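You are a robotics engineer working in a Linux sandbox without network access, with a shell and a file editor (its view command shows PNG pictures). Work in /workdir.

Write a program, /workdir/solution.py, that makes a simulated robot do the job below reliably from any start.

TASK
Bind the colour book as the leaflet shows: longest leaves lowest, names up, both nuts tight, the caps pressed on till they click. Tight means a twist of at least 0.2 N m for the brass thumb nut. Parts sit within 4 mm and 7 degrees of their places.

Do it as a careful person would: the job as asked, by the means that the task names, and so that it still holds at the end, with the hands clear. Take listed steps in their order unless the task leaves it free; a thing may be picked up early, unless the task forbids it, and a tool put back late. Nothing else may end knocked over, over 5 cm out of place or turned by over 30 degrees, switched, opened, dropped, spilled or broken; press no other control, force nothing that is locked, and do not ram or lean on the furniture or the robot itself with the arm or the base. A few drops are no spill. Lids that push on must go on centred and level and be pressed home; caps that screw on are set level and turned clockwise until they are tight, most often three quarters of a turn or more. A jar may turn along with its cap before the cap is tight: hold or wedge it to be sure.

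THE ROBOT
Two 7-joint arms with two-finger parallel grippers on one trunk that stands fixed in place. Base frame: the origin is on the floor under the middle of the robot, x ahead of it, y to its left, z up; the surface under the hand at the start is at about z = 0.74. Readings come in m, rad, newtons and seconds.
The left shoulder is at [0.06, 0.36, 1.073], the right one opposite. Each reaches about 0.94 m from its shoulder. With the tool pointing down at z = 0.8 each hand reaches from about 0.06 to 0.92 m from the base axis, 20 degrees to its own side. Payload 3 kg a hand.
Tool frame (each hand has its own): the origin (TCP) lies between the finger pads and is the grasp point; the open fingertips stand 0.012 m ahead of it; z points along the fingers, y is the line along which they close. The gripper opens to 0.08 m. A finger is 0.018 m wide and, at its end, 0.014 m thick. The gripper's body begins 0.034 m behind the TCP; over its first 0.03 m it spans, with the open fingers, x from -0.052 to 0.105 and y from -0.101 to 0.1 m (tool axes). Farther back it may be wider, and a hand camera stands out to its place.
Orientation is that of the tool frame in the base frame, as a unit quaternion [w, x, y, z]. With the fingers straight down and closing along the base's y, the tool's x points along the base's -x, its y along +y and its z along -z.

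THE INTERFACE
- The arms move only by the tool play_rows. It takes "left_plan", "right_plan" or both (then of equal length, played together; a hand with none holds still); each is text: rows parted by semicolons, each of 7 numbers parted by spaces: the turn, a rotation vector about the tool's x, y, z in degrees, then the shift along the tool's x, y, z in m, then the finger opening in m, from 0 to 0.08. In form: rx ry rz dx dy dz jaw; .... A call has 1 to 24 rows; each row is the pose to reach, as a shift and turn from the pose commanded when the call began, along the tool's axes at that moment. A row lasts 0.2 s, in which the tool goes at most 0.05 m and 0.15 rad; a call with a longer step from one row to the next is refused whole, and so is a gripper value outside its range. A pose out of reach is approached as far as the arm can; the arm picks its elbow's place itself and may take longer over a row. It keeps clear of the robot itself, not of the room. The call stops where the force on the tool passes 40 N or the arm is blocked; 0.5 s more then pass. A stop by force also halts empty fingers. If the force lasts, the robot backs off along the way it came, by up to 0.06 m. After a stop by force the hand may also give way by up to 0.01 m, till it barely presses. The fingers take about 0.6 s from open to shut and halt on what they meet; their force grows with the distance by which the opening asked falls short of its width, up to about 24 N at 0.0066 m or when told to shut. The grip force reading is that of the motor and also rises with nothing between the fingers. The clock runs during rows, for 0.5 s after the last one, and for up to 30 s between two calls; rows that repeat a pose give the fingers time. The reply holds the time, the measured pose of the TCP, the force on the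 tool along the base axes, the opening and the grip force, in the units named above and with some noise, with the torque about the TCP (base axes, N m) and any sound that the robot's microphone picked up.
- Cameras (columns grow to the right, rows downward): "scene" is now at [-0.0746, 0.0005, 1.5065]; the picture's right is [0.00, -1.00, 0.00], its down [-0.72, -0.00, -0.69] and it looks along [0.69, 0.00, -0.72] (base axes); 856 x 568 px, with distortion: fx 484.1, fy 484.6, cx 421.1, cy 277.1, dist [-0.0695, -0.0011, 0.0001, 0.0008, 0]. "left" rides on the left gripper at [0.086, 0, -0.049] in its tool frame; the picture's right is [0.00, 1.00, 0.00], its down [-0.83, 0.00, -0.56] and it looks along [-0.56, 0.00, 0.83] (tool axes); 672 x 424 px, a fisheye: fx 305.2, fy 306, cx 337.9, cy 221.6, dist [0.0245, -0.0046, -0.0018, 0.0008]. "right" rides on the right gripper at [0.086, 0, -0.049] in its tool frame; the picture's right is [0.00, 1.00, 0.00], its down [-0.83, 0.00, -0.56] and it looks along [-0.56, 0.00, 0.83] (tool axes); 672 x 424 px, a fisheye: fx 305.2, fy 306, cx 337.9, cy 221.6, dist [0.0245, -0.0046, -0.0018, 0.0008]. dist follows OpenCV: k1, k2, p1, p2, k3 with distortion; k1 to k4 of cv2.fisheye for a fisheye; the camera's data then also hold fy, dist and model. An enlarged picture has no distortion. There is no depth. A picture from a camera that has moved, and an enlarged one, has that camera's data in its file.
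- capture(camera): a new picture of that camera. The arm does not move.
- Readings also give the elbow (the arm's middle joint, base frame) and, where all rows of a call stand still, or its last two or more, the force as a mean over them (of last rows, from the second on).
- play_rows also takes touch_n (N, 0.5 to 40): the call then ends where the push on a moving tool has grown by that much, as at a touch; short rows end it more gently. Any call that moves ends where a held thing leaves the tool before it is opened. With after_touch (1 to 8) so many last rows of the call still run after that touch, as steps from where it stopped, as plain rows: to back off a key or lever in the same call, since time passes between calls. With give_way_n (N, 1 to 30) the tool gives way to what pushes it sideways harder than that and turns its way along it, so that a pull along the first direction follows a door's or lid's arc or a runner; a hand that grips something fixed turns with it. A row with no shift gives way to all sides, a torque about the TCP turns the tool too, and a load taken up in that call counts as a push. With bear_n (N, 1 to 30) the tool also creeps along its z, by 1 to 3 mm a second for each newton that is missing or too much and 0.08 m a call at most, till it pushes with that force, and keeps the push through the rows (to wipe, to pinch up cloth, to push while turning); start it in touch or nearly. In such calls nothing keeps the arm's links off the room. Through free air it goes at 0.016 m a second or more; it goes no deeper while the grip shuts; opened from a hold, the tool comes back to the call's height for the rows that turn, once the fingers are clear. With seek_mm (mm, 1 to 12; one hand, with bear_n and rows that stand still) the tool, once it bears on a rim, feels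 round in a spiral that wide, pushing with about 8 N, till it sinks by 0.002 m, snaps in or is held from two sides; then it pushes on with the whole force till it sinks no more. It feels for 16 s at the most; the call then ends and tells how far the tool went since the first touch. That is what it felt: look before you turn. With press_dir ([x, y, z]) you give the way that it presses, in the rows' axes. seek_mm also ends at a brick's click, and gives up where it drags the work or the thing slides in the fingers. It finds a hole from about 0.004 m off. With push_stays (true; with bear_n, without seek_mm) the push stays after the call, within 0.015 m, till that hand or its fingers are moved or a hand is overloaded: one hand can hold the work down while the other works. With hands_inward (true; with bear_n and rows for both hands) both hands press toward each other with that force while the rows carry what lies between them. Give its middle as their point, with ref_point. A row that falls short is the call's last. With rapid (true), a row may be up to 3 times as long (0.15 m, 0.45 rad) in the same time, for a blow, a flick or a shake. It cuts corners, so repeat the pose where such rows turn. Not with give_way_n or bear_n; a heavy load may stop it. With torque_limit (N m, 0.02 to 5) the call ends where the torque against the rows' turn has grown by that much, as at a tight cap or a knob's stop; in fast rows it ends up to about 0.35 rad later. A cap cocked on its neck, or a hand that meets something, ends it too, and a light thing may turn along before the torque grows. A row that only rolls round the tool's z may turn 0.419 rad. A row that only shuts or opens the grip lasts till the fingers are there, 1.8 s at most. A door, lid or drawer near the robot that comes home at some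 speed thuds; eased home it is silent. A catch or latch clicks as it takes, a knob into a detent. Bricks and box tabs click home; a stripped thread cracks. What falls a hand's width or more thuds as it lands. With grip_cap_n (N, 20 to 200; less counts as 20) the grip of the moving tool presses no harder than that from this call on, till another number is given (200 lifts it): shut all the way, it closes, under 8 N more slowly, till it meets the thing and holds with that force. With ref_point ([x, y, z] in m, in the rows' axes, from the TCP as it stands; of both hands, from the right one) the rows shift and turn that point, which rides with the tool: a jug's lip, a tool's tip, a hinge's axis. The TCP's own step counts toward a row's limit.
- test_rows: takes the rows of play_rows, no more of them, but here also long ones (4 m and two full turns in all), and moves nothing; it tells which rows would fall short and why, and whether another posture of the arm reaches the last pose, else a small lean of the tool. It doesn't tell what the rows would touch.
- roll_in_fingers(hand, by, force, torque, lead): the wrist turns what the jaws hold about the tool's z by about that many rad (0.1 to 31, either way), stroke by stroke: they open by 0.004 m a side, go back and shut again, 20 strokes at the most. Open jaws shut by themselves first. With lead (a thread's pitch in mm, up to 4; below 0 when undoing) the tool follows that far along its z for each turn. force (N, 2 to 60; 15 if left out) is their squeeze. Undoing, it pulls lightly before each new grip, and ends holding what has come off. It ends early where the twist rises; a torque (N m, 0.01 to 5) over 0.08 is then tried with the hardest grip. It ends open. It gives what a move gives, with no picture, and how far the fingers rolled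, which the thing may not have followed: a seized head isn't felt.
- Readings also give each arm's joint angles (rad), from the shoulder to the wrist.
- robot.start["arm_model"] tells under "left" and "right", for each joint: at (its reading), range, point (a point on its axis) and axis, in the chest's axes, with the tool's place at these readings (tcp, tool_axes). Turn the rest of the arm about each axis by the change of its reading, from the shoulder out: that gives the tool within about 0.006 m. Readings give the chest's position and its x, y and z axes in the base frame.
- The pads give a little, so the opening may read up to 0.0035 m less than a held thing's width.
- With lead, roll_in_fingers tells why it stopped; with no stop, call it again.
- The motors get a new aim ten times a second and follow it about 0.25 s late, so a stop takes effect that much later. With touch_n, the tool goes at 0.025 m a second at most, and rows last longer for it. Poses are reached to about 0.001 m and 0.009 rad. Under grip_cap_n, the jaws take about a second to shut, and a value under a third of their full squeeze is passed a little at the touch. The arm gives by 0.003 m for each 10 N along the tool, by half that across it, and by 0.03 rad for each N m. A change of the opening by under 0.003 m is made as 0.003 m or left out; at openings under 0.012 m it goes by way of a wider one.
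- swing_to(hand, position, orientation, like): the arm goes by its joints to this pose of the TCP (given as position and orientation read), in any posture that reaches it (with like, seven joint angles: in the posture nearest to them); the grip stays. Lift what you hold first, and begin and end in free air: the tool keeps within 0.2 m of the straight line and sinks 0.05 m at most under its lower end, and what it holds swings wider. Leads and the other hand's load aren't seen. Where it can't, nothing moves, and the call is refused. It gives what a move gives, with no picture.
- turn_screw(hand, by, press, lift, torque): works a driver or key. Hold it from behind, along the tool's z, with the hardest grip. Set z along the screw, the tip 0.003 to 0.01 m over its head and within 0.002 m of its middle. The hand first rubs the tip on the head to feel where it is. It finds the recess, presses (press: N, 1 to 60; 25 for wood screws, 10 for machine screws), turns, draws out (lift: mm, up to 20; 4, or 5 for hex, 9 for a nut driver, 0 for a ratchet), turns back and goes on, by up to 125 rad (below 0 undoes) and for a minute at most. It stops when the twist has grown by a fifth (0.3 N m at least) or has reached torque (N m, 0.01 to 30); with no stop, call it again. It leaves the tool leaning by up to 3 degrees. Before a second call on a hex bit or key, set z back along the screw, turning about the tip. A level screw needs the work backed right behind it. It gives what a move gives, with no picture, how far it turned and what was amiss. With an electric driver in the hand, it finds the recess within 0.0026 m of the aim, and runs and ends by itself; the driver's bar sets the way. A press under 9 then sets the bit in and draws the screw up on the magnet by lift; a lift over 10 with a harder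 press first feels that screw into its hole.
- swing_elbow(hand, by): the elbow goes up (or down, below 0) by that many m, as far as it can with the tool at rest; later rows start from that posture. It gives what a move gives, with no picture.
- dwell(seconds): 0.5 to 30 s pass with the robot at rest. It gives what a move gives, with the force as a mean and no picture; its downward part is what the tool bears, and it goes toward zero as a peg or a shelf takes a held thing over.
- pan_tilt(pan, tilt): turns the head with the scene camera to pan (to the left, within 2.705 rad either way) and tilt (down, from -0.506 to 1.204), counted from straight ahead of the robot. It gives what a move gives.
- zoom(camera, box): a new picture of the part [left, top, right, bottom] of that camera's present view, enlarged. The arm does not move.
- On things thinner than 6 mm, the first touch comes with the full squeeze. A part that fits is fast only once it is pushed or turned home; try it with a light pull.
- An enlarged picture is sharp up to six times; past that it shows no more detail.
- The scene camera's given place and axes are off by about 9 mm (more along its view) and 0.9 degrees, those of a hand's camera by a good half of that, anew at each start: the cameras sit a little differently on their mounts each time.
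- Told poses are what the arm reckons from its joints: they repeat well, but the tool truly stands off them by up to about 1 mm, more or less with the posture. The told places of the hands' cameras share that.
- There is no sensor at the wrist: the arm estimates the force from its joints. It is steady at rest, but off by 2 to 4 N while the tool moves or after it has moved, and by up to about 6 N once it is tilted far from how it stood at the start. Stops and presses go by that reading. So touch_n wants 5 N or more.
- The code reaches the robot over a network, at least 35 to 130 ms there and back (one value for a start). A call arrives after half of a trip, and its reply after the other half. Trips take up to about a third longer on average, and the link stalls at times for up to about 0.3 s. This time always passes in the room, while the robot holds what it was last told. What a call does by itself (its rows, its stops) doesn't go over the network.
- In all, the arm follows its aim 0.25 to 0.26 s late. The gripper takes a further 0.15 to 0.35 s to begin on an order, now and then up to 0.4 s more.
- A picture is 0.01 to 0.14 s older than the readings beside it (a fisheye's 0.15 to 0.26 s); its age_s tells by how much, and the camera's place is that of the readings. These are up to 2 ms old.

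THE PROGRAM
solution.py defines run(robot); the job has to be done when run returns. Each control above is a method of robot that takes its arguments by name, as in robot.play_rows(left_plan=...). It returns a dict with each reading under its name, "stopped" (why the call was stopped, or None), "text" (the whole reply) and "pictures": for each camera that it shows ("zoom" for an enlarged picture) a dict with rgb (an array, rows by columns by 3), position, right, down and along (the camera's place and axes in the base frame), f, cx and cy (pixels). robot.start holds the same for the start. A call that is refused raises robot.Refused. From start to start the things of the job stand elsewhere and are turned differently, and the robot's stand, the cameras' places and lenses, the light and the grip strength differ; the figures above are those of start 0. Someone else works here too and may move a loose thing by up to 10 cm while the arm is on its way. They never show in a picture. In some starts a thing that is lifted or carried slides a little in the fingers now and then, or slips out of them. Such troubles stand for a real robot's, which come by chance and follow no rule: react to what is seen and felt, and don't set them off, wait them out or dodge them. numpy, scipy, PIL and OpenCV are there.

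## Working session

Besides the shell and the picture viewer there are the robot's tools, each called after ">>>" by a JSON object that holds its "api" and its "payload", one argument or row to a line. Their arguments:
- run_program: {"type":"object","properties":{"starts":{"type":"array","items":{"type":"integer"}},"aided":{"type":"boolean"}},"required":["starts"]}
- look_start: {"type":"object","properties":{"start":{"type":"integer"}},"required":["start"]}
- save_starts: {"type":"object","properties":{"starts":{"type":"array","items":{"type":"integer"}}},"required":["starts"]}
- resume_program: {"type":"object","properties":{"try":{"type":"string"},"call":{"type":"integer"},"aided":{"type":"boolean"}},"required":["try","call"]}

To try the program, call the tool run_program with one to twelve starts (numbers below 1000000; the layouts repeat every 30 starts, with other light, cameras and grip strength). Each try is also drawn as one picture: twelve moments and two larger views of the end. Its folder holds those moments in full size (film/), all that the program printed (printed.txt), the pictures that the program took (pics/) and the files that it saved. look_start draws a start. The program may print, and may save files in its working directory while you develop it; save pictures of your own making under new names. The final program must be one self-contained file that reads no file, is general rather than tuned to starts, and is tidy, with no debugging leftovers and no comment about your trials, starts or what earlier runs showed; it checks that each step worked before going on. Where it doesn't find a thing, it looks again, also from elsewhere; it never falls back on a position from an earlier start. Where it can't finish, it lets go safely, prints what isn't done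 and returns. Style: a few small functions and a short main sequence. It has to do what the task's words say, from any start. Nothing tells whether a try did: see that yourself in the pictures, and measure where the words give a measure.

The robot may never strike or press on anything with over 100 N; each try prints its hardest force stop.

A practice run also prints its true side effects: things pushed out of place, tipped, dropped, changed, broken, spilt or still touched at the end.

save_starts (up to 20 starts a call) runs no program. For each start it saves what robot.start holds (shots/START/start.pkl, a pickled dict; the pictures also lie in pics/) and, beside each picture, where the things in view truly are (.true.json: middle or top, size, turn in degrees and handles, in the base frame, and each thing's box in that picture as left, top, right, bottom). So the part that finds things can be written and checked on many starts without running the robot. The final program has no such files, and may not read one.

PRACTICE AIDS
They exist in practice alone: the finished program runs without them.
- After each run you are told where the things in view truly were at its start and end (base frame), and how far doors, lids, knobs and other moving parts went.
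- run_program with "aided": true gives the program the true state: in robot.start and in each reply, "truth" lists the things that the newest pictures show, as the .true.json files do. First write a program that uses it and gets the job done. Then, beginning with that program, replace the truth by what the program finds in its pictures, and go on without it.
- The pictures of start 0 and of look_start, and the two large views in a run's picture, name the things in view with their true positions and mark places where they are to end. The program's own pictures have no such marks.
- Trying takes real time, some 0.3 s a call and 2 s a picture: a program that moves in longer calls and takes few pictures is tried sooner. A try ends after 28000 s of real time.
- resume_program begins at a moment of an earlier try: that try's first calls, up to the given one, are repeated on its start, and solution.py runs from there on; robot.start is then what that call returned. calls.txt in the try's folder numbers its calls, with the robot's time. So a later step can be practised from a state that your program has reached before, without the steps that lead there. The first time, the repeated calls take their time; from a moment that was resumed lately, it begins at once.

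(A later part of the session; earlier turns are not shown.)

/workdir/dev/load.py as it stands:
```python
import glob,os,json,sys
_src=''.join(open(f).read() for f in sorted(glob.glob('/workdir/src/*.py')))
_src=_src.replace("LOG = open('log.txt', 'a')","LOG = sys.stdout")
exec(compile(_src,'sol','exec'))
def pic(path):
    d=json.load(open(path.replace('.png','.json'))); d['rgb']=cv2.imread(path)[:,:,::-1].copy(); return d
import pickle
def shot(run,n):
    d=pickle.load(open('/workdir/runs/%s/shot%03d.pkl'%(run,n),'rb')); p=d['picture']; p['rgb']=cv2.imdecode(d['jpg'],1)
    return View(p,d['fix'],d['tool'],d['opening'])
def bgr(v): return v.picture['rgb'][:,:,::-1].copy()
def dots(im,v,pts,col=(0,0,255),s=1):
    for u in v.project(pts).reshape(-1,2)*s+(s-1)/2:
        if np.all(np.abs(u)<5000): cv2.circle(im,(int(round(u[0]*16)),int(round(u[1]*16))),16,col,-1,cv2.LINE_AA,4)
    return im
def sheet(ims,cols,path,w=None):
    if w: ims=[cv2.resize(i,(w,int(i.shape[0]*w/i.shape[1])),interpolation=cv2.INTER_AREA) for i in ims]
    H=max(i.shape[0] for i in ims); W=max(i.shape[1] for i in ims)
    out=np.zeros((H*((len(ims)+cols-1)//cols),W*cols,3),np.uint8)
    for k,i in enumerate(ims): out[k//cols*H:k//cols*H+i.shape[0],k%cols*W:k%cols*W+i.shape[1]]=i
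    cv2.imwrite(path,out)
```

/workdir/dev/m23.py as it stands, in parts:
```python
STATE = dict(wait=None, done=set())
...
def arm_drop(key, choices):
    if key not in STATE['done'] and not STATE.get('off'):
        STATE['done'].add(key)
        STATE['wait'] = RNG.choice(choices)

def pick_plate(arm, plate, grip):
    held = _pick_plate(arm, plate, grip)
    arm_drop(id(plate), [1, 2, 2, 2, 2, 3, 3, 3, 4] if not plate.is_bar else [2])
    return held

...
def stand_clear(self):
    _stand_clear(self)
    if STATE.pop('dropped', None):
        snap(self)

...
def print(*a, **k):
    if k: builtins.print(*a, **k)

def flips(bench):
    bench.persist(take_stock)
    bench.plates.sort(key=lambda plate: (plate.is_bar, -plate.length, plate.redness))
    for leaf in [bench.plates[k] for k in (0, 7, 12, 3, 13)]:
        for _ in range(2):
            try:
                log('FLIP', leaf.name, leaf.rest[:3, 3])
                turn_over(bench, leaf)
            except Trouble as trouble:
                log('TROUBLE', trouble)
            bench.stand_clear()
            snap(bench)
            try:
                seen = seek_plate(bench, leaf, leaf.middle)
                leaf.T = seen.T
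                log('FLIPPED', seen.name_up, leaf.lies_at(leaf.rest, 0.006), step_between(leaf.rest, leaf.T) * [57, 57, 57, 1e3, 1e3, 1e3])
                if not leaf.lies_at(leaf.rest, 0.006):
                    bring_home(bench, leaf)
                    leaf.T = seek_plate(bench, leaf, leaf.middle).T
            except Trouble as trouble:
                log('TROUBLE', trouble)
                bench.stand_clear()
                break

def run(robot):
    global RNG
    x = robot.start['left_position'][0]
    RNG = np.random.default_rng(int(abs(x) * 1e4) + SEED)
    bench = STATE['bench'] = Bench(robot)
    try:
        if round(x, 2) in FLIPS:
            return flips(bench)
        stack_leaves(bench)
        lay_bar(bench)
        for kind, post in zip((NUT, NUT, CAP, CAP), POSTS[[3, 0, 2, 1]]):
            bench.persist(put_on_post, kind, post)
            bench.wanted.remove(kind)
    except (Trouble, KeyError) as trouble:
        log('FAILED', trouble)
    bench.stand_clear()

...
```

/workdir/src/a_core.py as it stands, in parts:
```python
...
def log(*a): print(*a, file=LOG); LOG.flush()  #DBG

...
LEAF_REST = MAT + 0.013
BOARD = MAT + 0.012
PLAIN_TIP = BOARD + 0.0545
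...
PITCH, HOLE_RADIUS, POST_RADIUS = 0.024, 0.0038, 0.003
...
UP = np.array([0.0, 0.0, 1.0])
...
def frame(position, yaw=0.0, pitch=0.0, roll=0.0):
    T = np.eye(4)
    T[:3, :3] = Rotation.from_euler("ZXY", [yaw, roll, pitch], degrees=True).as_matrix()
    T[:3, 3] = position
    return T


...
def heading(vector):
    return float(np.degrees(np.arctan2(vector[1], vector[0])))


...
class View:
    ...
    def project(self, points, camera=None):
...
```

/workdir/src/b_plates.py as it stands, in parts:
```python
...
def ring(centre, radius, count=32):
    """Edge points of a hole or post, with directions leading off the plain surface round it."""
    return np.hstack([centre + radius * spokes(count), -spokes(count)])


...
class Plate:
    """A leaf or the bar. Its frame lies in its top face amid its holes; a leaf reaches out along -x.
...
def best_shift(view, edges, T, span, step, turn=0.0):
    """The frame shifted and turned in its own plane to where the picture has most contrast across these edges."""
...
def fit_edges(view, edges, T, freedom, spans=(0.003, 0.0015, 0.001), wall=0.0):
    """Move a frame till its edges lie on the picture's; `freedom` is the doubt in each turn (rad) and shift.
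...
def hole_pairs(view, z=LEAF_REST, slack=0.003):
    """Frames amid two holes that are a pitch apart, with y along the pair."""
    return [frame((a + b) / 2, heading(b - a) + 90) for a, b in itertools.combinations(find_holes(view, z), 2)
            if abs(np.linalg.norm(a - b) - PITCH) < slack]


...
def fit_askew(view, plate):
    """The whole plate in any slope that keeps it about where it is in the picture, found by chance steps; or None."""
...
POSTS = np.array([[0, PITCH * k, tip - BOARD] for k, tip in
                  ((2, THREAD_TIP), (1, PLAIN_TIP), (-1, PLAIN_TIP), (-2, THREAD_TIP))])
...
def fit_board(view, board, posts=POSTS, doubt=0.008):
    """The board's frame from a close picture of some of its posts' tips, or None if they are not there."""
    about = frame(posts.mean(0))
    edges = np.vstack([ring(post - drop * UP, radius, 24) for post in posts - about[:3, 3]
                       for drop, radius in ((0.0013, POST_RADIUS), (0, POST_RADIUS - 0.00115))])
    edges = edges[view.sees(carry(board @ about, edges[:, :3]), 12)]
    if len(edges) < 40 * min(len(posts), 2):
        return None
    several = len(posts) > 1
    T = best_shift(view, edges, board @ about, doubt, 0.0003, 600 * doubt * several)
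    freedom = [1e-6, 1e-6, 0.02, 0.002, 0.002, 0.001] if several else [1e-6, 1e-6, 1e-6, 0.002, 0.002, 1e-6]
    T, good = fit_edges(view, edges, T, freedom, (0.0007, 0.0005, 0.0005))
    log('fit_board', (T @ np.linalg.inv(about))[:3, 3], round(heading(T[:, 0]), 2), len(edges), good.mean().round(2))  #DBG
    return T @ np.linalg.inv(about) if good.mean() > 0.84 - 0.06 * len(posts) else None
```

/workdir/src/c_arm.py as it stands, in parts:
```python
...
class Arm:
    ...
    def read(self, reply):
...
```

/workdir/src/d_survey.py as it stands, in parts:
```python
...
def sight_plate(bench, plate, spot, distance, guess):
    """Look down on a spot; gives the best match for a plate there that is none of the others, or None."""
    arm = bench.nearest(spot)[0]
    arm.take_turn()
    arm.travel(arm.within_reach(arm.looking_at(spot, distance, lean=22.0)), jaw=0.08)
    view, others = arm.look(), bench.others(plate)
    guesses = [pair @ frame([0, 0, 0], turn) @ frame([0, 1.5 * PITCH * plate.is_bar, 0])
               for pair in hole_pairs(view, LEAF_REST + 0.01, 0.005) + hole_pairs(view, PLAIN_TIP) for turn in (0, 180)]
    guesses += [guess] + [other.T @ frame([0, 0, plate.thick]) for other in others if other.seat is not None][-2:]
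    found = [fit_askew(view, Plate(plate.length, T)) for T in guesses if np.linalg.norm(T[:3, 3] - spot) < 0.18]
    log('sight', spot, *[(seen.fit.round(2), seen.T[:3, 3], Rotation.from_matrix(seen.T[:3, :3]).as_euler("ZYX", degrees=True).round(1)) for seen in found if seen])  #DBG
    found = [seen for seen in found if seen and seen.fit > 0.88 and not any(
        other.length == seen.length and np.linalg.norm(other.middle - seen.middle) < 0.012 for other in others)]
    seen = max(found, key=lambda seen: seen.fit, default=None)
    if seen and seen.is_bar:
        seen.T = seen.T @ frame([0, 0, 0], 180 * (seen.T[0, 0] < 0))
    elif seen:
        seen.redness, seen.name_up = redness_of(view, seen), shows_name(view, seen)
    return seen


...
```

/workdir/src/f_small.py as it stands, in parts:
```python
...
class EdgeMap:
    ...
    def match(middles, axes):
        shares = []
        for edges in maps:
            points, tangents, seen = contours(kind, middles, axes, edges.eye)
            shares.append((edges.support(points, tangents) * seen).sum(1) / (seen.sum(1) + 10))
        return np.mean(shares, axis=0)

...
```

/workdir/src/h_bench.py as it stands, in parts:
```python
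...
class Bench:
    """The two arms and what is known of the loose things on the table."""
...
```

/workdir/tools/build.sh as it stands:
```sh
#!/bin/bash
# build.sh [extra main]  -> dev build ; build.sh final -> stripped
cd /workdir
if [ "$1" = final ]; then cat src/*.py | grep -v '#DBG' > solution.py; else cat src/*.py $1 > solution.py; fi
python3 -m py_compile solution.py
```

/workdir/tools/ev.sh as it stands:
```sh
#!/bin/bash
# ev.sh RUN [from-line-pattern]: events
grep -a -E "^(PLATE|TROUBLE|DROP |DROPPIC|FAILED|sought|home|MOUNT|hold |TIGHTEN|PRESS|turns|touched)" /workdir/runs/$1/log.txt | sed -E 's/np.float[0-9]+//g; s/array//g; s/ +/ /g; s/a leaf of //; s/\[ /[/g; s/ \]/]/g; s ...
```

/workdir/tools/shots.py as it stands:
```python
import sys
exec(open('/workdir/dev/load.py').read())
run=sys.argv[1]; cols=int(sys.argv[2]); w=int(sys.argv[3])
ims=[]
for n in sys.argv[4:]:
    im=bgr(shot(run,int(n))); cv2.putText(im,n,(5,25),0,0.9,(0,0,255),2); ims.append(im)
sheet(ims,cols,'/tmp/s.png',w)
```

```bash
cd /workdir; tools/build.sh dev/m23.py && echo ok; tools/ev.sh 058_start1 | tail -20; grep -a -n -E "shot (8[5-9]|9[0-9])$|fit_board" runs/058_start1/log.txt | tail -30; nproc; free -g
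```

```text
ok
DROP 0 9 [0.618 0.152 0.796]
DROPPIC 4
PLATE 141 mm [0. -0.036 0.01] [0.618 0.070 0.760]
sought 141 mm [0.667 0.140 0.757] [0.4 1. 12.9] True 0.263
home left 0.004 [-0.123 0. -0.003] 0.0 0
sought 141 mm [0.732 0.174 0.762] [1.6 0.3 -0.4] True 0.286
PLATE 126 mm [0. 0.036 0.015] None
DROP 1 4 [0.733 0.002 0.834]
DROPPIC 5
PLATE 126 mm [0. 0.036 0.015] [0.736 0.002 0.760]
TROUBLE the board's posts are not to be made out
PLATE 126 mm [0. 0.036 0.015] [0.683 0.196 0.760]
TROUBLE the board's posts are not to be made out
PLATE 126 mm [0. 0.036 0.015] [0.682 0.196 0.760]
TROUBLE the board's posts are not to be made out
PLATE 126 mm [0. 0.036 0.015] [0.683 0.194 0.760]
TROUBLE the board's posts are not to be made out
PLATE 126 mm [0. 0.036 0.015] [0.682 0.194 0.760]
TROUBLE the board's posts are not to be made out
FAILED six attempts have failed
573:fit_board [ 0.7779 -0.0357  0.7621] 9.77 192 0.57
576:  shot 89
579:  shot 90
582:  shot 91
585:  shot 92
588:  shot 93
592:  shot 94
594:fit_board [0.7151 0.1695 0.7603] 17.64 192 0.38
597:  shot 95
600:  shot 96
603:  shot 97
606:  shot 98
609:  shot 99
615:fit_board [0.7247 0.195  0.7605] -9.78 192 0.46
625:fit_board [ 0.7824 -0.035   0.7619] 0.12 192 0.55
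631:fit_board [ 0.7775 -0.0356  0.7616] 11.55 192 0.55
652:fit_board [0.7153 0.1703 0.7606] 17.55 192 0.41
664:fit_board [0.724  0.1955 0.7601] -9.66 192 0.45
674:fit_board [ 0.7823 -0.035   0.762 ] 0.06 192 0.57
680:fit_board [ 0.7774 -0.0357  0.7621] 11.25 192 0.53
692:fit_board [0.7098 0.1693 0.7611] 11.03 192 0.39
713:fit_board [0.7242 0.1949 0.7604] -9.13 192 0.41
723:fit_board [ 0.782  -0.0353  0.7618] 0.19 192 0.54
729:fit_board [ 0.7775 -0.0358  0.7618] 11.41 192 0.56
741:fit_board [0.7056 0.1935 0.7596] 16.75 192 0.48
762:fit_board [0.7243 0.1899 0.7601] 1.4 192 0.44
771:fit_board [ 0.7825 -0.0351  0.7619] 0.02 192 0.56
777:fit_board [ 0.7773 -0.0356  0.7616] 11.43 192 0.56
789:fit_board [0.7143 0.1694 0.7607] 16.62 192 0.45
801:fit_board [0.7238 0.1906 0.7607] 1.68 192 0.43
2
               total        used        free      shared  buff/cache   available
Mem:               3           0           3           0           0           3
Swap:              0           0           0
```

```bash
cd /workdir; python3 tools/shots.py 058_start1 3 500 88 89 90 91 92 93; echo done
```

```text
done
```

View /tmp/s.png

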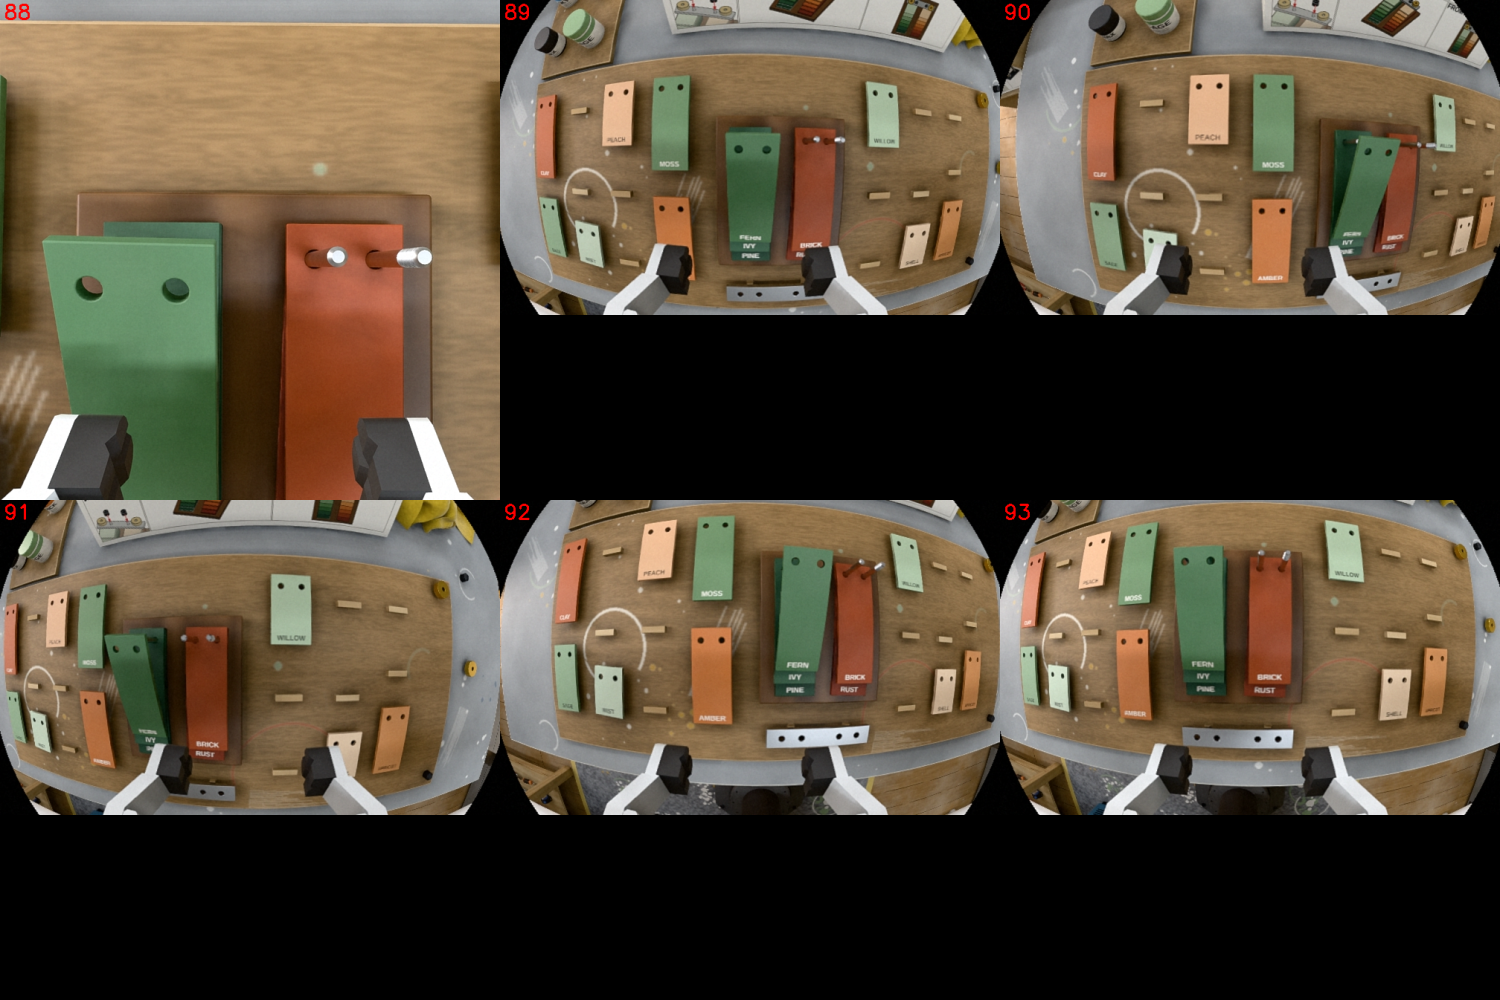

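```bash
cd /workdir; cat > dev/t40.py <<'E'
exec(open('/workdir/dev/load.py').read())
import time
for n in (89,90,92,93):
    view=shot('058_start1',n); t=time.time()
    spot=np.array([0.736,0.002,0.76])
    guesses = [pair @ frame([0, 0, 0], turn) for pair in hole_pairs(view, LEAF_REST + 0.01, 0.005) + hole_pairs(view, PLAIN_TIP) for turn in (0, 180)]
    guesses=[T for T in guesses if np.linalg.norm(T[:3, 3] - spot) < 0.18]
    found=[fit_askew(view,Plate(0.126,T)) for T in guesses]
    print(n,len(guesses),round(time.time()-t,1),view.T[:3,3],[(s.fit.round(2),s.T[:3,3],Rotation.from_matrix(s.T[:3,:3]).as_euler('ZYX',degrees=True).round(1)) for s in found if s])
    print('   ',[T[:3,3].round(3) for T in guesses[::2]])
E
python3 dev/t40.py
```

```text
89 40 10.8 [ 0.7719 -0.0001  1.0138] [(np.float64(0.95), array([ 0.7711, -0.0012,  0.8219]), array([ -0.6, -24.1,   0.5]))]
    [array([0.703, 0.09 , 0.772]), array([ 0.593, -0.001,  0.772]), array([0.602, 0.001, 0.772]), array([0.841, 0.092, 0.772]), array([ 0.784, -0.085,  0.772]), array([0.662, 0.161, 0.772]), array([ 0.782, -0.071,  0.772]), array([0.752, 0.113, 0.772]), array([ 0.785, -0.16 ,  0.772]), array([ 0.66 , -0.008,  0.772]), array([ 0.661, -0.   ,  0.772]), array([0.783, 0.161, 0.772]), array([0.726, 0.064, 0.815]), array([ 0.77 , -0.001,  0.815]), array([ 0.782, -0.07 ,  0.815]), array([0.682, 0.133, 0.815]), array([0.683, 0.139, 0.815]), array([ 0.771, -0.119,  0.815]), array([0.681, 0.002, 0.815]), array([0.756, 0.093, 0.815])]
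90 34 9.2 [0.7724 0.1202 1.0149] []
    [array([0.705, 0.096, 0.772]), array([ 0.604, -0.074,  0.772]), array([0.842, 0.097, 0.772]), array([ 0.779, -0.058,  0.772]), array([ 0.785, -0.084,  0.772]), array([ 0.788, -0.157,  0.772]), array([ 0.662, -0.001,  0.772]), array([ 0.773, -0.005,  0.815]), array([ 0.778, -0.027,  0.815]), array([0.776, 0.02 , 0.815]), array([ 0.783, -0.048,  0.815]), array([0.684, 0.163, 0.815]), array([ 0.73 , -0.099,  0.815]), array([0.682, 0.022, 0.815]), array([0.758, 0.12 , 0.815]), array([ 0.678, -0.036,  0.815]), array([0.641, 0.137, 0.815])]
92 48 13.0 [0.6923 0.0499 1.0145] [(np.float64(0.92), array([0.8565, 0.0983, 0.7464]), array([ 2.4, 11.1,  4.8])), (np.float64(0.92), array([ 0.7795, -0.0662,  0.7804]), array([0.4, 0.2, 3.8])), (np.float64(0.83), array([ 0.6641, -0.0708,  0.7759]), array([-177.4,    3.5,   -7.1])), (np.float64(0.85), array([ 0.7925, -0.1784,  0.7517]), array([166.3, -20.6,  23.9])), (np.float64(0.99), array([ 0.7731, -0.0007,  0.8193]), array([ -0.6, -23.4,  -5.8]))]
    [array([0.592, 0.001, 0.772]), array([ 0.592, -0.069,  0.772]), array([0.701, 0.092, 0.772]), array([0.839, 0.094, 0.772]), array([ 0.793, -0.081,  0.772]), array([ 0.808, -0.068,  0.772]), array([0.771, 0.178, 0.772]), array([ 0.67 , -0.003,  0.772]), array([ 0.783, -0.07 ,  0.772]), array([ 0.664, -0.072,  0.772]), array([ 0.784, -0.158,  0.772]), array([0.781, 0.163, 0.772]), array([ 0.775, -0.002,  0.815]), array([ 0.77 , -0.027,  0.815]), array([0.664, 0.145, 0.815]), array([0.664, 0.151, 0.815]), array([ 0.774, -0.068,  0.815]), array([ 0.775, -0.049,  0.815]), array([ 0.779, -0.038,  0.815]), array([ 0.787, -0.047,  0.815]), array([0.668, 0.005, 0.815]), array([ 0.663, -0.049,  0.815]), array([0.739, 0.105, 0.815]), array([0.62 , 0.119, 0.815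])]
93 46 12.3 [ 0.6927 -0.0503  1.014 ] [(np.float64(1.0), array([0.7025, 0.1072, 0.7394]), array([-3.5, -7.4, 13.3])), (np.float64(0.95), array([0.8602, 0.1097, 0.7384]), array([5.4, 7.6, 5.9])), (np.float64(0.88), array([ 0.7789, -0.0701,  0.7798]), array([ 0.5, -0.6,  8.9])), (np.float64(0.93), array([ 0.7738, -0.0001,  0.8163]), array([ -0.2, -23.2,   9.5]))]
    [array([ 0.592, -0.071,  0.772]), array([ 0.592, -0.002,  0.772]), array([0.701, 0.089, 0.772]), array([0.839, 0.09 , 0.772]), array([0.657, 0.157, 0.772]), array([ 0.782, -0.07 ,  0.772]), array([ 0.792, -0.059,  0.772]), array([ 0.656, -0.07 ,  0.772]), array([0.77 , 0.171, 0.772]), array([ 0.664, -0.071,  0.772]), array([ 0.656, -0.001,  0.772]), array([ 0.784, -0.161,  0.772]), array([0.749, 0.11 , 0.772]), array([ 0.663, -0.007,  0.772]), array([0.781, 0.159, 0.772]), array([0.775, 0.   , 0.815]), array([ 0.663, -0.067,  0.815]), array([ 0.778, -0.059,  0.815]), array([0.663, 0.12 , 0.815]), array([0.623, 0.102, 0.815]), array([ 0.774, -0.067,  0.815]), array([ 0.781, -0.069,  0.815]), array([ 0.786, -0.071,  0.815])]
```

```bash
cd /workdir; cat > dev/t41.py <<'E'
exec(open('/workdir/dev/load.py').read())
import re
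LOG=open('/dev/null','w')
def fb(view, board, posts=POSTS, doubt=0.008):
    about = frame(posts.mean(0))
    edges = np.vstack([ring(post - drop * UP, radius, 24) for post in posts - about[:3, 3]
                       for drop, radius in ((0.0013, POST_RADIUS), (0, POST_RADIUS - 0.00115))])
    T = best_shift(view, edges, board @ about, doubt, 0.0003, 600 * doubt)
    T, good = fit_edges(view, edges, T, [1e-6, 1e-6, 0.02, 0.002, 0.002, 0.001], (0.0007, 0.0005, 0.0005))
    return good.reshape(len(posts),-1).mean(1).round(2), round(heading(T[:,0]),1)
for run in ('058_start1','058_start4','057_start2','053_start0','053_start5','056_start3'):
    L=open(f'runs/{run}/log.txt',errors='replace').read().split('\n'); n=None; k=0
    for l in L:
        m=re.match(r'  shot (\d+)',l)
        if m: n=int(m[1])
        m=re.match(r'fit_board \[(.*?)\] (\S+) (\d+) (\S+)',l)
        if m and m[3]=='192':
            k+=1
            if run!='058_start1' and k>4: break
            if k>14: break
            p=[float(v) for v in m[1].split()]; p[2]=BOARD
            print(run,n,m[4],fb(shot(run,n),frame(p,float(m[2])),POSTS,0.002))
E
python3 dev/t41.py
```

```text
058_start1 10 0.95 (array([0.92, 1.  , 0.92, 0.92]), 0.3)
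058_start1 24 0.94 (array([0.94, 1.  , 0.94, 0.92]), 0.3)
058_start1 38 0.88 (array([0.77, 0.96, 0.5 , 0.54]), 0.1)
058_start1 49 0.91 (array([0.96, 0.98, 0.96, 0.9 ]), 0.3)
058_start1 53 0.94 (array([0.96, 0.98, 0.96, 0.9 ]), 0.3)
058_start1 57 0.95 (array([1.  , 1.  , 0.96, 0.92]), 0.4)
058_start1 68 0.85 (array([0.88, 0.96, 0.83, 0.75]), 0.1)
058_start1 75 0.88 (array([0.9 , 0.96, 0.88, 0.9 ]), 0.1)
058_start1 87 0.58 (array([0.19, 0.21, 0.96, 0.88]), 0.1)
058_start1 88 0.57 (array([0.52, 0.56, 0.96, 0.44]), 10.0)
058_start1 94 0.38 (array([0.65, 0.27, 0.69, 0.  ]), 18.8)
058_start1 100 0.46 (array([0.38, 0.35, 0.4 , 0.69]), -9.8)
058_start1 101 0.55 (array([0.21, 0.19, 0.96, 0.9 ]), 0.1)
058_start1 102 0.55 (array([0.25, 0.48, 0.98, 0.48]), 11.8)
058_start4 10 0.93 (array([0.92, 0.98, 0.92, 0.9 ]), 0.1)
058_start4 33 0.93 (array([0.94, 0.98, 0.9 , 0.9 ]), 0.1)
058_start4 44 0.94 (array([0.94, 0.98, 0.94, 0.88]), 0.1)
058_start4 56 0.93 (array([0.94, 0.98, 0.96, 0.9 ]), 0.1)
057_start2 10 0.95 (array([0.96, 1.  , 0.98, 0.9 ]), 0.2)
057_start2 24 0.92 (array([0.92, 0.98, 0.92, 0.85]), 0.1)
057_start2 37 0.95 (array([0.96, 0.98, 0.94, 0.92]), 0.1)
057_start2 52 0.94 (array([0.94, 1.  , 0.98, 0.88]), 0.2)
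053_start0 10 0.92 (array([0.9 , 1.  , 0.94, 0.85]), 0.1)
053_start5 10 0.97 (array([0.96, 1.  , 1.  , 0.94]), 0.0)
053_start5 40 0.98 (array([0.94, 1.  , 1.  , 0.98]), -0.0)
056_start3 10 0.91 (array([0.9 , 1.  , 0.98, 0.79]), 0.0)
```

```bash
cd /workdir; for r in runs/05[3-8]* runs/04[5-9]* runs/018*; do echo -n "$r: "; grep -a "^fit_board" $r/log.txt | awk '{n=$(NF-1); s=$NF; k=(n>150?4:(n>60?2:1)); if(s<0.8) printf("%d:%s ",k,s)}'; echo; done
```

```text
runs/053_start0: 2:0.78 
runs/053_start5: 
runs/054_start1: 
runs/054_start3: 
runs/055_start1: 4:0.64 
runs/055_start3: 
runs/056_start1: 4:0.69 4:0.71 4:0.78 
runs/056_start3: 
runs/057_start1: 4:0.72 4:0.71 4:0.71 4:0.72 4:0.73 4:0.68 4:0.79 
runs/057_start2: 2:0.61 2:0.55 2:0.57 4:0.52 4:0.68 
runs/058_start1: 4:0.58 4:0.57 4:0.38 4:0.46 4:0.55 4:0.55 4:0.41 4:0.45 4:0.57 4:0.53 4:0.39 4:0.41 4:0.54 4:0.56 4:0.48 4:0.44 4:0.56 4:0.56 4:0.45 4:0.43 
runs/058_start4: 
runs/045_start4: 
runs/046_start4: 
runs/047_start2: 2:0.5 2:0.48 2:0.58 2:0.58 2:0.48 2:0.48 2:0.61 2:0.55 2:0.51 2:0.47 2:0.6 2:0.6 2:0.48 2:0.5 2:0.59 2:0.56 2:0.53 2:0.5 2:0.55 2:0.58 
runs/048_start2: 
runs/049_start2: 2:0.45 2:0.45 2:0.79 
runs/018_start0: 
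runs/018_start4: 
```

```bash
cd /workdir; python3 - <<'E'
import re
p='src/d_survey.py'; s=open(p).read()
old=s[s.index("    found = [seen for seen in found if seen and seen.fit > 0.88"):s.index("    seen = max(found, key=lambda seen: seen.fit")]
new='''    taken = [view.project(other.T[:3, 3]) for other in others if other.seat is None or other.length == plate.length]
    found = [seen for seen in found if seen and seen.fit > 0.88
             and all(np.linalg.norm(view.project(seen.T[:3, 3]) - pixel) > 8 for pixel in taken)]
'''
s=s.replace(old,new); open(p,'w').write(s)
p='src/b_plates.py'; s=open(p).read()
s=s.replace("0.84 - 0.06 * len(posts)","0.86 - 0.06 * len(posts)"); open(p,'w').write(s)
s=open('dev/m23.py').read()
s=s[:s.index("def flips(bench)")]
s=s.replace("    arm_drop(id(plate), [1, 2, 2, 2, 2, 3, 3, 3, 4] if not plate.is_bar else [2])\n",
"    if plate.is_bar: arm_drop(id(plate), [1, 2, 2, 3])\n    elif plate.length in (0.096,): arm_drop(id(plate), [1, 2, 3, 4])\n")
s+='''
def run(robot):
    global RNG
    x = robot.start['left_position'][0]
    RNG = np.random.default_rng(int(abs(x) * 1e4) + SEED)
    bench = STATE['bench'] = Bench(robot)
    try:
        for stage in (stack_leaves, lay_bar, screw_nuts_on, press_caps_on):
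            stage(bench)
        builtins.print('bound')
    except (Trouble, KeyError) as trouble:
        log('FAILED', trouble)
    bench.stand_clear()

SEED = 3
'''
open('dev/m24.py','w').write(s)
E
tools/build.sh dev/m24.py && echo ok
```

```text
ok
```

>>> {"api": "run_program", "payload": {
  "starts": [2,12]
}}

```text
start 2: the program ran to its end; ended at 2232 s after 1204 calls; force stops 0; side effects: none; picture: runs/059_start2/film.png
truly, at the start (base frame, m): clay shade leaf middle [0.846, 0.422, 0.759], turned -90.0 degrees; sage shade leaf middle [0.703, 0.422, 0.759], turned -90.0 degrees; pine shade leaf middle [0.831, 0.348, 0.759], turned -90.0 degrees; mist shade leaf middle [0.688, 0.348, 0.759], turned -90.0 degrees; peach shade leaf middle [0.869, 0.274, 0.759], turned -90.0 degrees; brick shade leaf middle [0.726, 0.274, 0.759], turned -90.0 degrees; moss shade leaf middle [0.854, 0.2, 0.759], turned -90.0 degrees; amber shade leaf middle [0.711, 0.2, 0.759], turned -90.0 degrees; willow shade leaf middle [0.868, -0.06, 0.759], turned -90.0 degrees; ivy shade leaf middle [0.725, -0.06, 0.759], turned -90.0 degrees; rust shade leaf middle [0.831, -0.134, 0.759], turned -90.0 degrees; shell shade leaf middle [0.688, -0.134, 0.759], turned -90.0 degrees; fern shade leaf middle [0.846, -0.208, 0.759], turned -90.0 degrees; apricot shade leaf middle [0.703, -0.208, 0.759], turned -90.0 degrees; clamp bar middle [0.638, 0.07, 0.76], turned -90.0 degrees; brass thumb nut middle [0.86, -0.339, 0.751], turned 54.0 degrees
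truly, at the end (base frame, m): clay shade leaf middle [0.782, 0.032, 0.773], turned -91.0 degrees; sage shade leaf middle [0.797, 0.105, 0.783], turned -90.0 degrees; pine shade leaf middle [0.767, 0.104, 0.763], turned -90.0 degrees; mist shade leaf middle [0.811, 0.104, 0.793], turned -90.0 degrees; peach shade leaf middle [0.804, 0.033, 0.788], turned -92.0 degrees; brick shade leaf middle [0.774, 0.033, 0.768], turned -91.0 degrees; moss shade leaf middle [0.79, 0.104, 0.778], turned -90.0 degrees; amber shade leaf middle [0.789, 0.032, 0.778], turned -91.0 degrees; willow shade leaf middle [0.804, 0.104, 0.788], turned -90.0 degrees; ivy shade leaf middle [0.775, 0.104, 0.768], turned -90.0 degrees; rust shade leaf middle [0.767, 0.032, 0.763], turned -90.0 degrees; shell shade leaf middle [0.811, 0.032, 0.793], turned -93.0 degrees; fern shade leaf middle [0.782, 0.104, 0.773], turned -90.0 degrees; apricot shade leaf middle [0.796, 0.032, 0.783], turned -90.0 degrees; clamp bar middle [0.83, 0.068, 0.799], turned -91.0 degrees; brass thumb nut middle [0.83, 0.02, 0.816], turned -135.0 degrees

start 12: the program ran to its end; ended at 1219 s after 448 calls; force stops 0; side effects: none; picture: runs/059_start12/film.png
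truly, at the start (base frame, m): clay shade leaf middle [0.796, 0.372, 0.759], turned -90.0 degrees; sage shade leaf middle [0.653, 0.372, 0.759], turned -90.0 degrees; pine shade leaf middle [0.781, 0.298, 0.759], turned -90.0 degrees; mist shade leaf middle [0.638, 0.298, 0.759], turned -90.0 degrees; peach shade leaf middle [0.819, 0.224, 0.759], turned -90.0 degrees; brick shade leaf middle [0.676, 0.224, 0.759], turned -90.0 degrees; moss shade leaf middle [0.804, 0.15, 0.759], turned -90.0 degrees; amber shade leaf middle [0.661, 0.15, 0.759], turned -90.0 degrees; willow shade leaf middle [0.819, -0.11, 0.759], turned -90.0 degrees; ivy shade leaf middle [0.676, -0.11, 0.759], turned -90.0 degrees; rust shade leaf middle [0.781, -0.184, 0.759], turned -90.0 degrees; shell shade leaf middle [0.638, -0.184, 0.759], turned -90.0 degrees; fern shade leaf middle [0.796, -0.258, 0.759], turned -90.0 degrees; apricot shade leaf middle [0.653, -0.258, 0.759], turned -90.0 degrees; clamp bar middle [0.588, 0.02, 0.76], turned -90.0 degrees; brass thumb nut middle [0.537, -0.274, 0.752], turned -95.0 degrees
truly, at the end (base frame, m): clay shade leaf middle [0.734, -0.016, 0.773], turned -90.0 degrees; sage shade leaf middle [0.742, 0.057, 0.803], turned -93.0 degrees; pine shade leaf middle [0.719, 0.055, 0.763], turned -90.0 degrees; mist shade leaf middle [0.638, 0.298, 0.759], turned -90.0 degrees; peach shade leaf middle [0.819, 0.224, 0.759], turned -90.0 degrees; brick shade leaf middle [0.726, -0.016, 0.768], turned -90.0 degrees; moss shade leaf middle [0.741, 0.056, 0.778], turned -90.0 degrees; amber shade leaf middle [0.741, -0.016, 0.778], turned -90.0 degrees; willow shade leaf middle [0.819, -0.11, 0.759], turned -90.0 degrees; ivy shade leaf middle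 [0.727, 0.056, 0.768], turned -90.0 degrees; rust shade leaf middle [0.719, -0.017, 0.763], turned -90.0 degrees; shell shade leaf middle [0.638, -0.184, 0.759], turned -90.0 degrees; fern shade leaf middle [0.734, 0.056, 0.773], turned -90.0 degrees; apricot shade leaf middle [0.653, -0.258, 0.759], turned -90.0 degrees; clamp bar middle [0.588, 0.02, 0.76], turned -90.0 degrees; brass thumb nut middle [0.537, -0.274, 0.752], turned -95.0 degrees
```

```bash
cd /workdir; tools/ev.sh 059_start2 | grep -v "None$"; echo; tools/ev.sh 059_start12 | grep -v "None$"; cat runs/059_start12/printed.txt | tail
```

```text
DROP 1 4 [0.660 0.422 0.795]
DROPPIC 1
PLATE 96 mm [0. 0.036 0.025] [0.656 0.422 0.760]
sought 96 mm [0.702 0.421 0.762] [-0. -1.3 0.1] True 0.182
home left 0.0 [-0.033 0. -0.006] 0.0 0 0
sought 96 mm [0.736 0.423 0.762] [0.6 -1.4 -0.2] True 0.174
DROP 6 9 [0.655 0.030 0.795]
DROPPIC 2
PLATE 96 mm [0. -0.036 0.025] [0.654 0.034 0.760]
sought 96 mm [0.691 0.030 0.776] [-0.1 -6.3 -0.1] True 0.172
home right 0.0 [-0.033 0. -0.006] 0.0 0 0
sought 96 mm [0.735 -0.205 0.764] [0.8 -2.3 -0.3] True 0.185
DROP 0 4 [0.647 0.068 0.795]
DROPPIC 3
PLATE the bar [0. 0. 0.042] [0.656 0.069 0.760]
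sought the bar [0.646 0.070 0.762] [-0. -3. 0.3] True 0
home left 0.0 [0. 0.002 -0.008] 90.0 0 0
sought the bar [0.637 0.073 0.762] [-0. -3.2 0.4] True 0
hold right nut [0.662 -0.376 0.751] 2.0 [4. 25. 0.] -0.320 [-0.004 0. 0.008]
DROP 3 7 [0.805 0.005 0.849]
DROPPIC 4
MOUNT nut [0. -0.048 0.056] [0.805 0.024 0.760]
hold right nut [0.858 -0.340 0.753] 84.8 [-109. -8. 0.] None [0.000 0. 0.008]
hold left nut [0.716 -0.057 0.760] 2.5 [58. 25. 0.] -0.034 [-0.004 0. 0.008]
hold right nut [0.805 -0.018 0.755] 227.7 [-88. -25. 0.] None [0.001 -0. 0.011]
hold left nut [0.723 -0.078 0.760] 2.3 [48. 25. 0.] 0.066 [-0.004 0. 0.008]
DROP 7 10 [0.805 0.115 0.848]
DROPPIC 5
MOUNT nut [0. 0.048 0.056] [0.805 0.118 0.760]
hold left nut [0.801 0.112 0.807] 1.6 [-7. 25. 0.] -0.079 [-0.004 0. 0.008]
TIGHTEN left
touched [-0.504 0.686 0.252]
turns 6.399
TROUBLE the right hand does not get to [0.716 -0.008 0.93]
TIGHTEN left
touched [0.098 0.039 1.160]
turns 0.0
TROUBLE the right hand does not get to [0.716 -0.009 0.93]
TIGHTEN left
touched [-0.031 -0.853 0.349]
turns 0.0
TROUBLE the right hand does not get to [0.717 -0.01 0.93]
TIGHTEN left
touched [0.618 -0.276 0.033]
turns 0.0
TROUBLE the right hand does not get to [0.717 -0.009 0.93]
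TIGHTEN left
touched [-0.461 0.689 0.126]
turns 0.0
TROUBLE the right hand does not get to [0.716 -0.009 0.93]
TIGHTEN left
touched [0.287 -0.460 -0.026]
turns 0.0
TROUBLE the right hand does not get to [0.716 -0.01 0.93]
FAILED six attempts have failed

DROP 1 4 [0.742 0.056 0.834]
DROPPIC 1
PLATE 96 mm [0. 0.036 0.025] [0.744 0.056 0.760]
sought 96 mm [0.782 -0.018 0.784] [-0.2 2.6 9.8] False 0.007
home left 0.004 [-0.078 0. -0.003] 0.0 12 8
TROUBLE 96 mm is not to be gripped
PLATE 96 mm [0. 0.036 0.025] [0.711 -0.019 0.760]
sought 96 mm [0.782 -0.017 0.784] [-0.3 3.2 9.8] False 0.007
home left 0.004 [-0.051 0. -0.003] 0.0 12 8
TROUBLE 96 mm is not to be gripped
PLATE 96 mm [0. 0.036 0.025] [0.738 -0.018 0.760]
FAILED 'too many looks'
```

View /workdir/runs/059_start2/film.png

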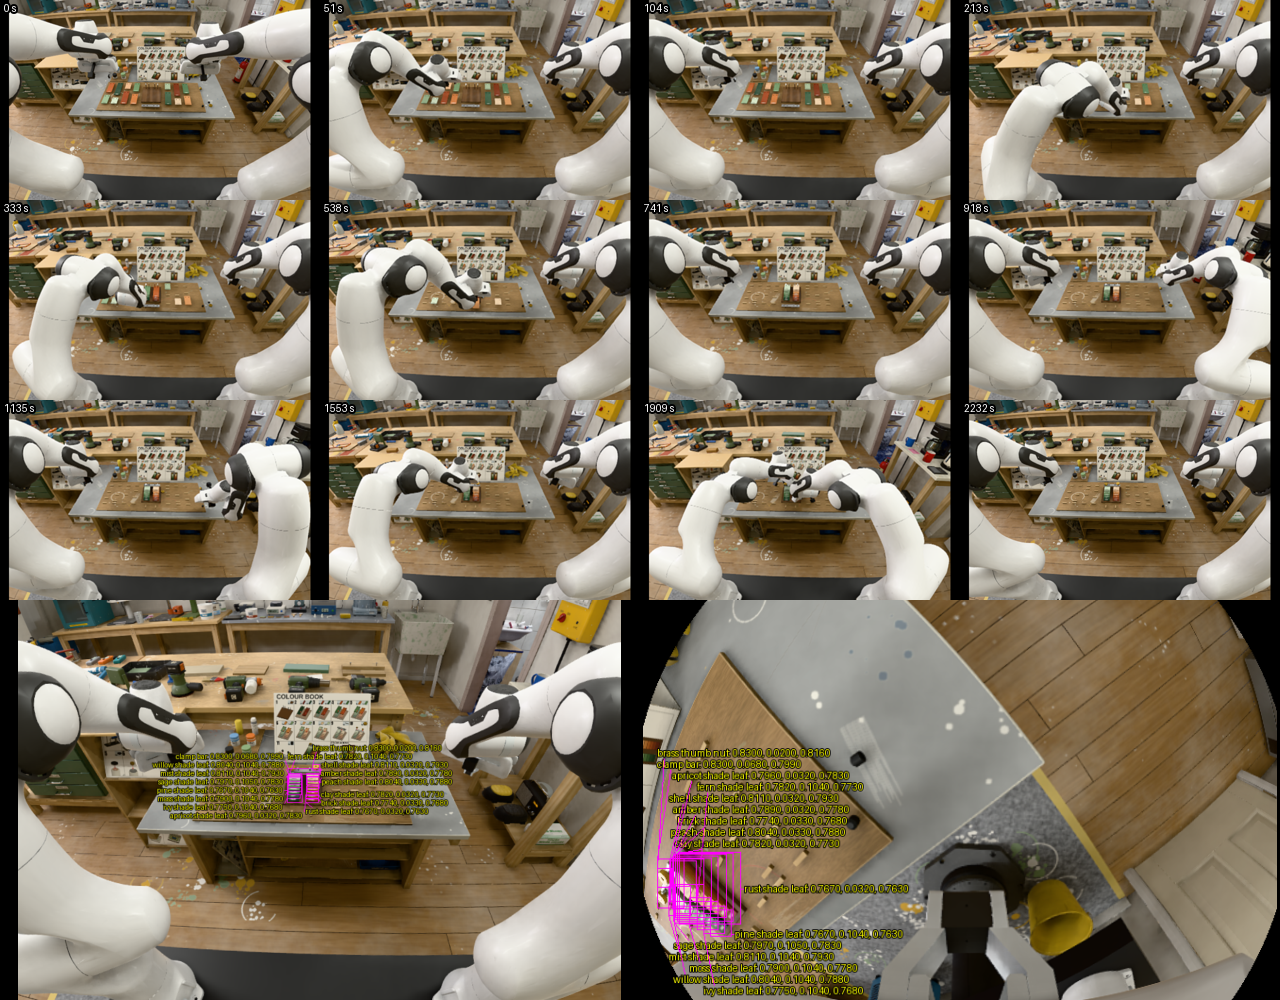

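```bash
cd /workdir; grep -a -n -A14 "^turns 6" runs/059_start2/log.txt | cut -c1-330; echo; grep -a -n -B12 "^touched" runs/059_start2/log.txt | head -16 | cut -c1-260; grep -a -n -A8 "^touched" runs/059_start2/log.txt | head -12 | cut -c1-260
```

```text
1602:turns 6.399999999999999
1603-    l 2 err [-0.1 -2.3  0.2] 0.1 0.3 at [0.8312 0.1181 0.8211] 106 -10 0.2 f [ 0.5 -0.9  1.2] w 0.0351 0.0 j [ 0.1  1.2  0.3  0.9 -0.1  1.  -1. ] 1976.1   
1604-    l 6 err [ 0.5 -0.5  0.2] -0.0 -0.1 at [0.8317 0.1176 0.9302] 106 -10 0.2 f [-1.1 -1.9 -2. ] w 0.0351 0.1 j [ 0.1  1.   0.3  0.9 -0.1  1.2 -1. ] 1978.0   
1605-    l 13 err [1.1 0.5 1.4] -0.3 0.1 at [0.6211 0.4605 0.9814] 40 10 0.2 f [ 0.9 -2.4  0.9] w 0.0351 0.1 j [-0.5  0.1  0.4  2.2 -0.2  0.7 -2.5] 1981.2   
1606-    r 7 err [ -4.    0.9 -19.6] 0.2 0.9 at [ 0.7123 -0.0076  0.9104] -132 -15 -0.0 f [-0.4 -0.7 -0.5] w 0.0 21.9 j [ 0.6  0.7 -0.2  1.6  0.3  0.7 -0.6] 1983.2   
1607-TROUBLE the right hand does not get to [ 0.716 -0.008  0.93 ]
1608-    r 4 err [-0.1 -0.6  0. ] 0.0 0.0 at [ 0.7122 -0.0082  0.93  ] -132 -15 -0.0 f [ 0.1 -1.3 -1.6] w 0.0 22.6 j [ 0.6  0.6 -0.2  1.6  0.3  0.7 -0.6] 1984.6   
1609-    r 16 err [-1.2 -0.5  0. ] -0.1 -0.1 at [ 0.6188 -0.4605  0.98  ] -40 10 -0.0 f [-0.2 -0.5 -0.2] w 0.0 22.7 j [ 0.1  0.1 -0.2  2.2 -0.1  0.7 -2.5] 1988.4   
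1610-TIGHTEN left
1611-    l 13 err [1.1 0.6 0.3] 0.1 0.0 at [0.7916 0.0727 0.8703] 0 28 -0.1 f [-1.2 -0.3 -1.6] w 0.0351 0.1 j [ 0.1  0.9  0.3  1.5 -0.9  0.5 -2.2] 1991.7   
1612-    l 4 err [ 0.5  0.2 -0.4] 0.0 -0.1 at [0.791  0.0723 0.8298] 0 28 -0.0 f [-0.8 -2.3 -0.7] w 0.0351 0.1 j [ 0.1  0.9  0.3  1.4 -0.9  0.4 -2.1] 1993.1   
1613-  shot 192
1614-contrast 0.86
1615-fit_board [0.8305 0.0712 0.7597] 0.56 96 0.97
1616-    l 6 err [ 0.1  0.5 -0.3] 0.0 0.0 at [0.7911 0.0728 0.9297] 0 28 -0.0 f [ 0.3 -1.3 -2.5] w 0.0351 0.1 j [ 0.1  0.8  0.4  1.5 -0.8  0.6 -2.2] 1995.4   

1095-TIGHTEN left
1096-    l 5 err [-0.3  0.5  0.2] -0.0 0.0 at [0.7904 0.0722 0.8702] 0 28 0.1 f [-0.9 -1.4 -0.4] w 0.034 0.0 j [ 0.3  0.8  0.1  1.5 -0.5  0.4 -2.3] 1574.4   
1097-    l 4 err [-0.2  0.   0.1] -0.1 0.0 at [0.7905 0.0717 0.8306] 0 28 0.1 f [-0.6 -3.  -0.4] w 0.034 0.0 j [ 0.3  0.9  0.   1.5 -0.6  0.4 -2.3] 1575.8   
1098-  shot 191
1099-contrast 0.91
1100-fit_board [0.8318 0.0711 0.7605] 0.11 96 0.96
1101-    l 6 err [-0.3 -0.3 -0.1] 0.1 0.0 at [0.7902 0.0714 0.9299] 0 28 0.1 f [ 1.1 -1.7 -1.2] w 0.034 0.1 j [ 0.3  0.7  0.1  1.5 -0.5  0.5 -2.4] 1578.2   
1102-    l 13 err [ 0.6  0.1 -0.4] -0.2 -0.2 at [0.6206 0.4601 0.9796] 40 10 0.1 f [ 0.  -3.6 -0.5] w 0.034 0.1 j [-0.1  0.1 -0.   2.2 -0.1  0.7 -2.5] 1581.4   
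1103-    r 16 err [-0.6 -0.  -1.8] 0.2 0.2 at [ 0.7169 -0.0082  0.8682] -132 -15 0.2 f [-2.5 -0.4 -1.2] w 0.0 23.0 j [ 0.6  0.8 -0.2  1.6  0.3  0.6 -0.6] 1585.2   
1104-    r 5 err [-0.  -0.5 -1.2] 0.1 -0.1 at [ 0.7175 -0.0087  0.7921] -132 -15 0.2 f [-3.1 -1.6  1.2] w 0.0 23.0 j [ 0.6  0.9 -0.1  1.5  0.4  0.5 -0.6] 1587.0   
1105-    r 4 err [-0.1 -0.4 -0. ] 0.1 -0.1 at [ 0.7174 -0.0086  0.7933] -132 -15 0.2 f [-1.4 -0.2 -0.1] w 0.0 22.9 j [ 0.6  0.9 -0.1  1.5  0.4  0.5 -0.6] 1588.4   
1106-    r 10 err [-0.5  0.7 10.3] 0.1 -0.1 at [ 0.717  -0.0075  0.7756] -132 -15 0.1 f [-3.1 -1.1 -0.5] w 0.0 22.7 j [ 0.6  0.9 -0.1  1.5  0.4  0.5 -0.6] 1590.4 {'touch_n': 6} stopped in row 7 (right hand): the force on the tool changed by as muc 
1107:touched [-0.5043  0.6863  0.2526]
--
1609-    r 16 err [-1.2 -0.5  0. ] -0.1 -0.1 at [ 0.6188 -0.4605  0.98  ] -40 10 -0.0 f [-0.2 -0.5 -0.2] w 0.0 22.7 j [ 0.1  0.1 -0.2  2.2 -0.1  0.7 -2.5] 1988.4   
1610-TIGHTEN left
1107:touched [-0.5043  0.6863  0.2526]
1108-    r 7 err [ 5.8  2.5 12.9] -0.2 -0.9 at [ 0.7168 -0.0079  0.7755] -132 -16 0.1 f [ 6.2  4.4 15.9] w 0.0 22.7 j [ 0.6  0.9 -0.1  1.5  0.4  0.5 -0.7] 1592.4   
1109-    r 5 err [ 5.   1.6 18.2] -0.2 -0.7 at [ 0.7169 -0.0079  0.7753] -132 -16 -0.1 f [-1.5  0.1 25.5] w 0.0 22.4 j [ 0.6  0.9 -0.1  1.5  0.4  0.5 -0.7] 1594.0   
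1110-    r 4 err [ 6.   1.8 19.4] -0.2 -0.8 at [ 0.7168 -0.0079  0.7754] -132 -16 -0.1 f [ 0.7  0.6 26.5] w 0.0 22.8 j [ 0.6  0.9 -0.1  1.5  0.4  0.5 -0.7] 1595.5   
1111-    l 14 err [-0.2 -0.5  0.4] -0.0 0.2 at [0.8309 0.1198 0.8513] 114 -10 0.1 f [-0.6 -0.8 -2.3] w 0.034 0.1 j [ 0.3  1.1  0.   1.   0.1  1.  -0.9] 1598.9   
1112-stroke [138.108 -10.      0.   ] [ 90.108 -10.      0.   ] 7
1113-    l 4 err [-0.3  0.1  0.5] -0.0 0.1 at [0.8308 0.1204 0.8464] 114 -10 0.1 f [-1.4 -0.9 -0.9] w 0.034 0.0 j [ 0.3  1.1  0.   1.   0.1  1.  -0.9] 1600.5   
1114-    l 6 err [0.5 0.2 0.3] -0.0 0.1 at [0.8316 0.1205 0.8212] 114 -10 0.1 f [ 2.  -2.   0.5] w 0.034 0.1 j [ 0.3  1.1  0.   0.9  0.1  1.  -0.9] 1602.5 {'touch_n': 8}  
1115-    l 4 err [ 0.1  0.9 -0.3] 0.3 -0.2 at [0.8308 0.1209 0.8206] 138 -10 -0.1 f [ 0.1 -0.8 -2. ] w 0.034 0.1 j [ 0.3  1.1 -0.1  1.   0.2  0.9 -0.5] 1604.0   
--
1621:touched [0.0982 0.0397 1.1608]
1622-    r 7 err [ 3.7  3.  12.2] -0.1 -0.9 at [ 0.7163 -0.009   0.7752] -132 -16 -0.1 f [ 3.8  3.8 16.8] w 0.0 22.5 j [ 0.6  0.9 -0.1  1.5  0.4  0.5 -0.7] 2008.0   
```

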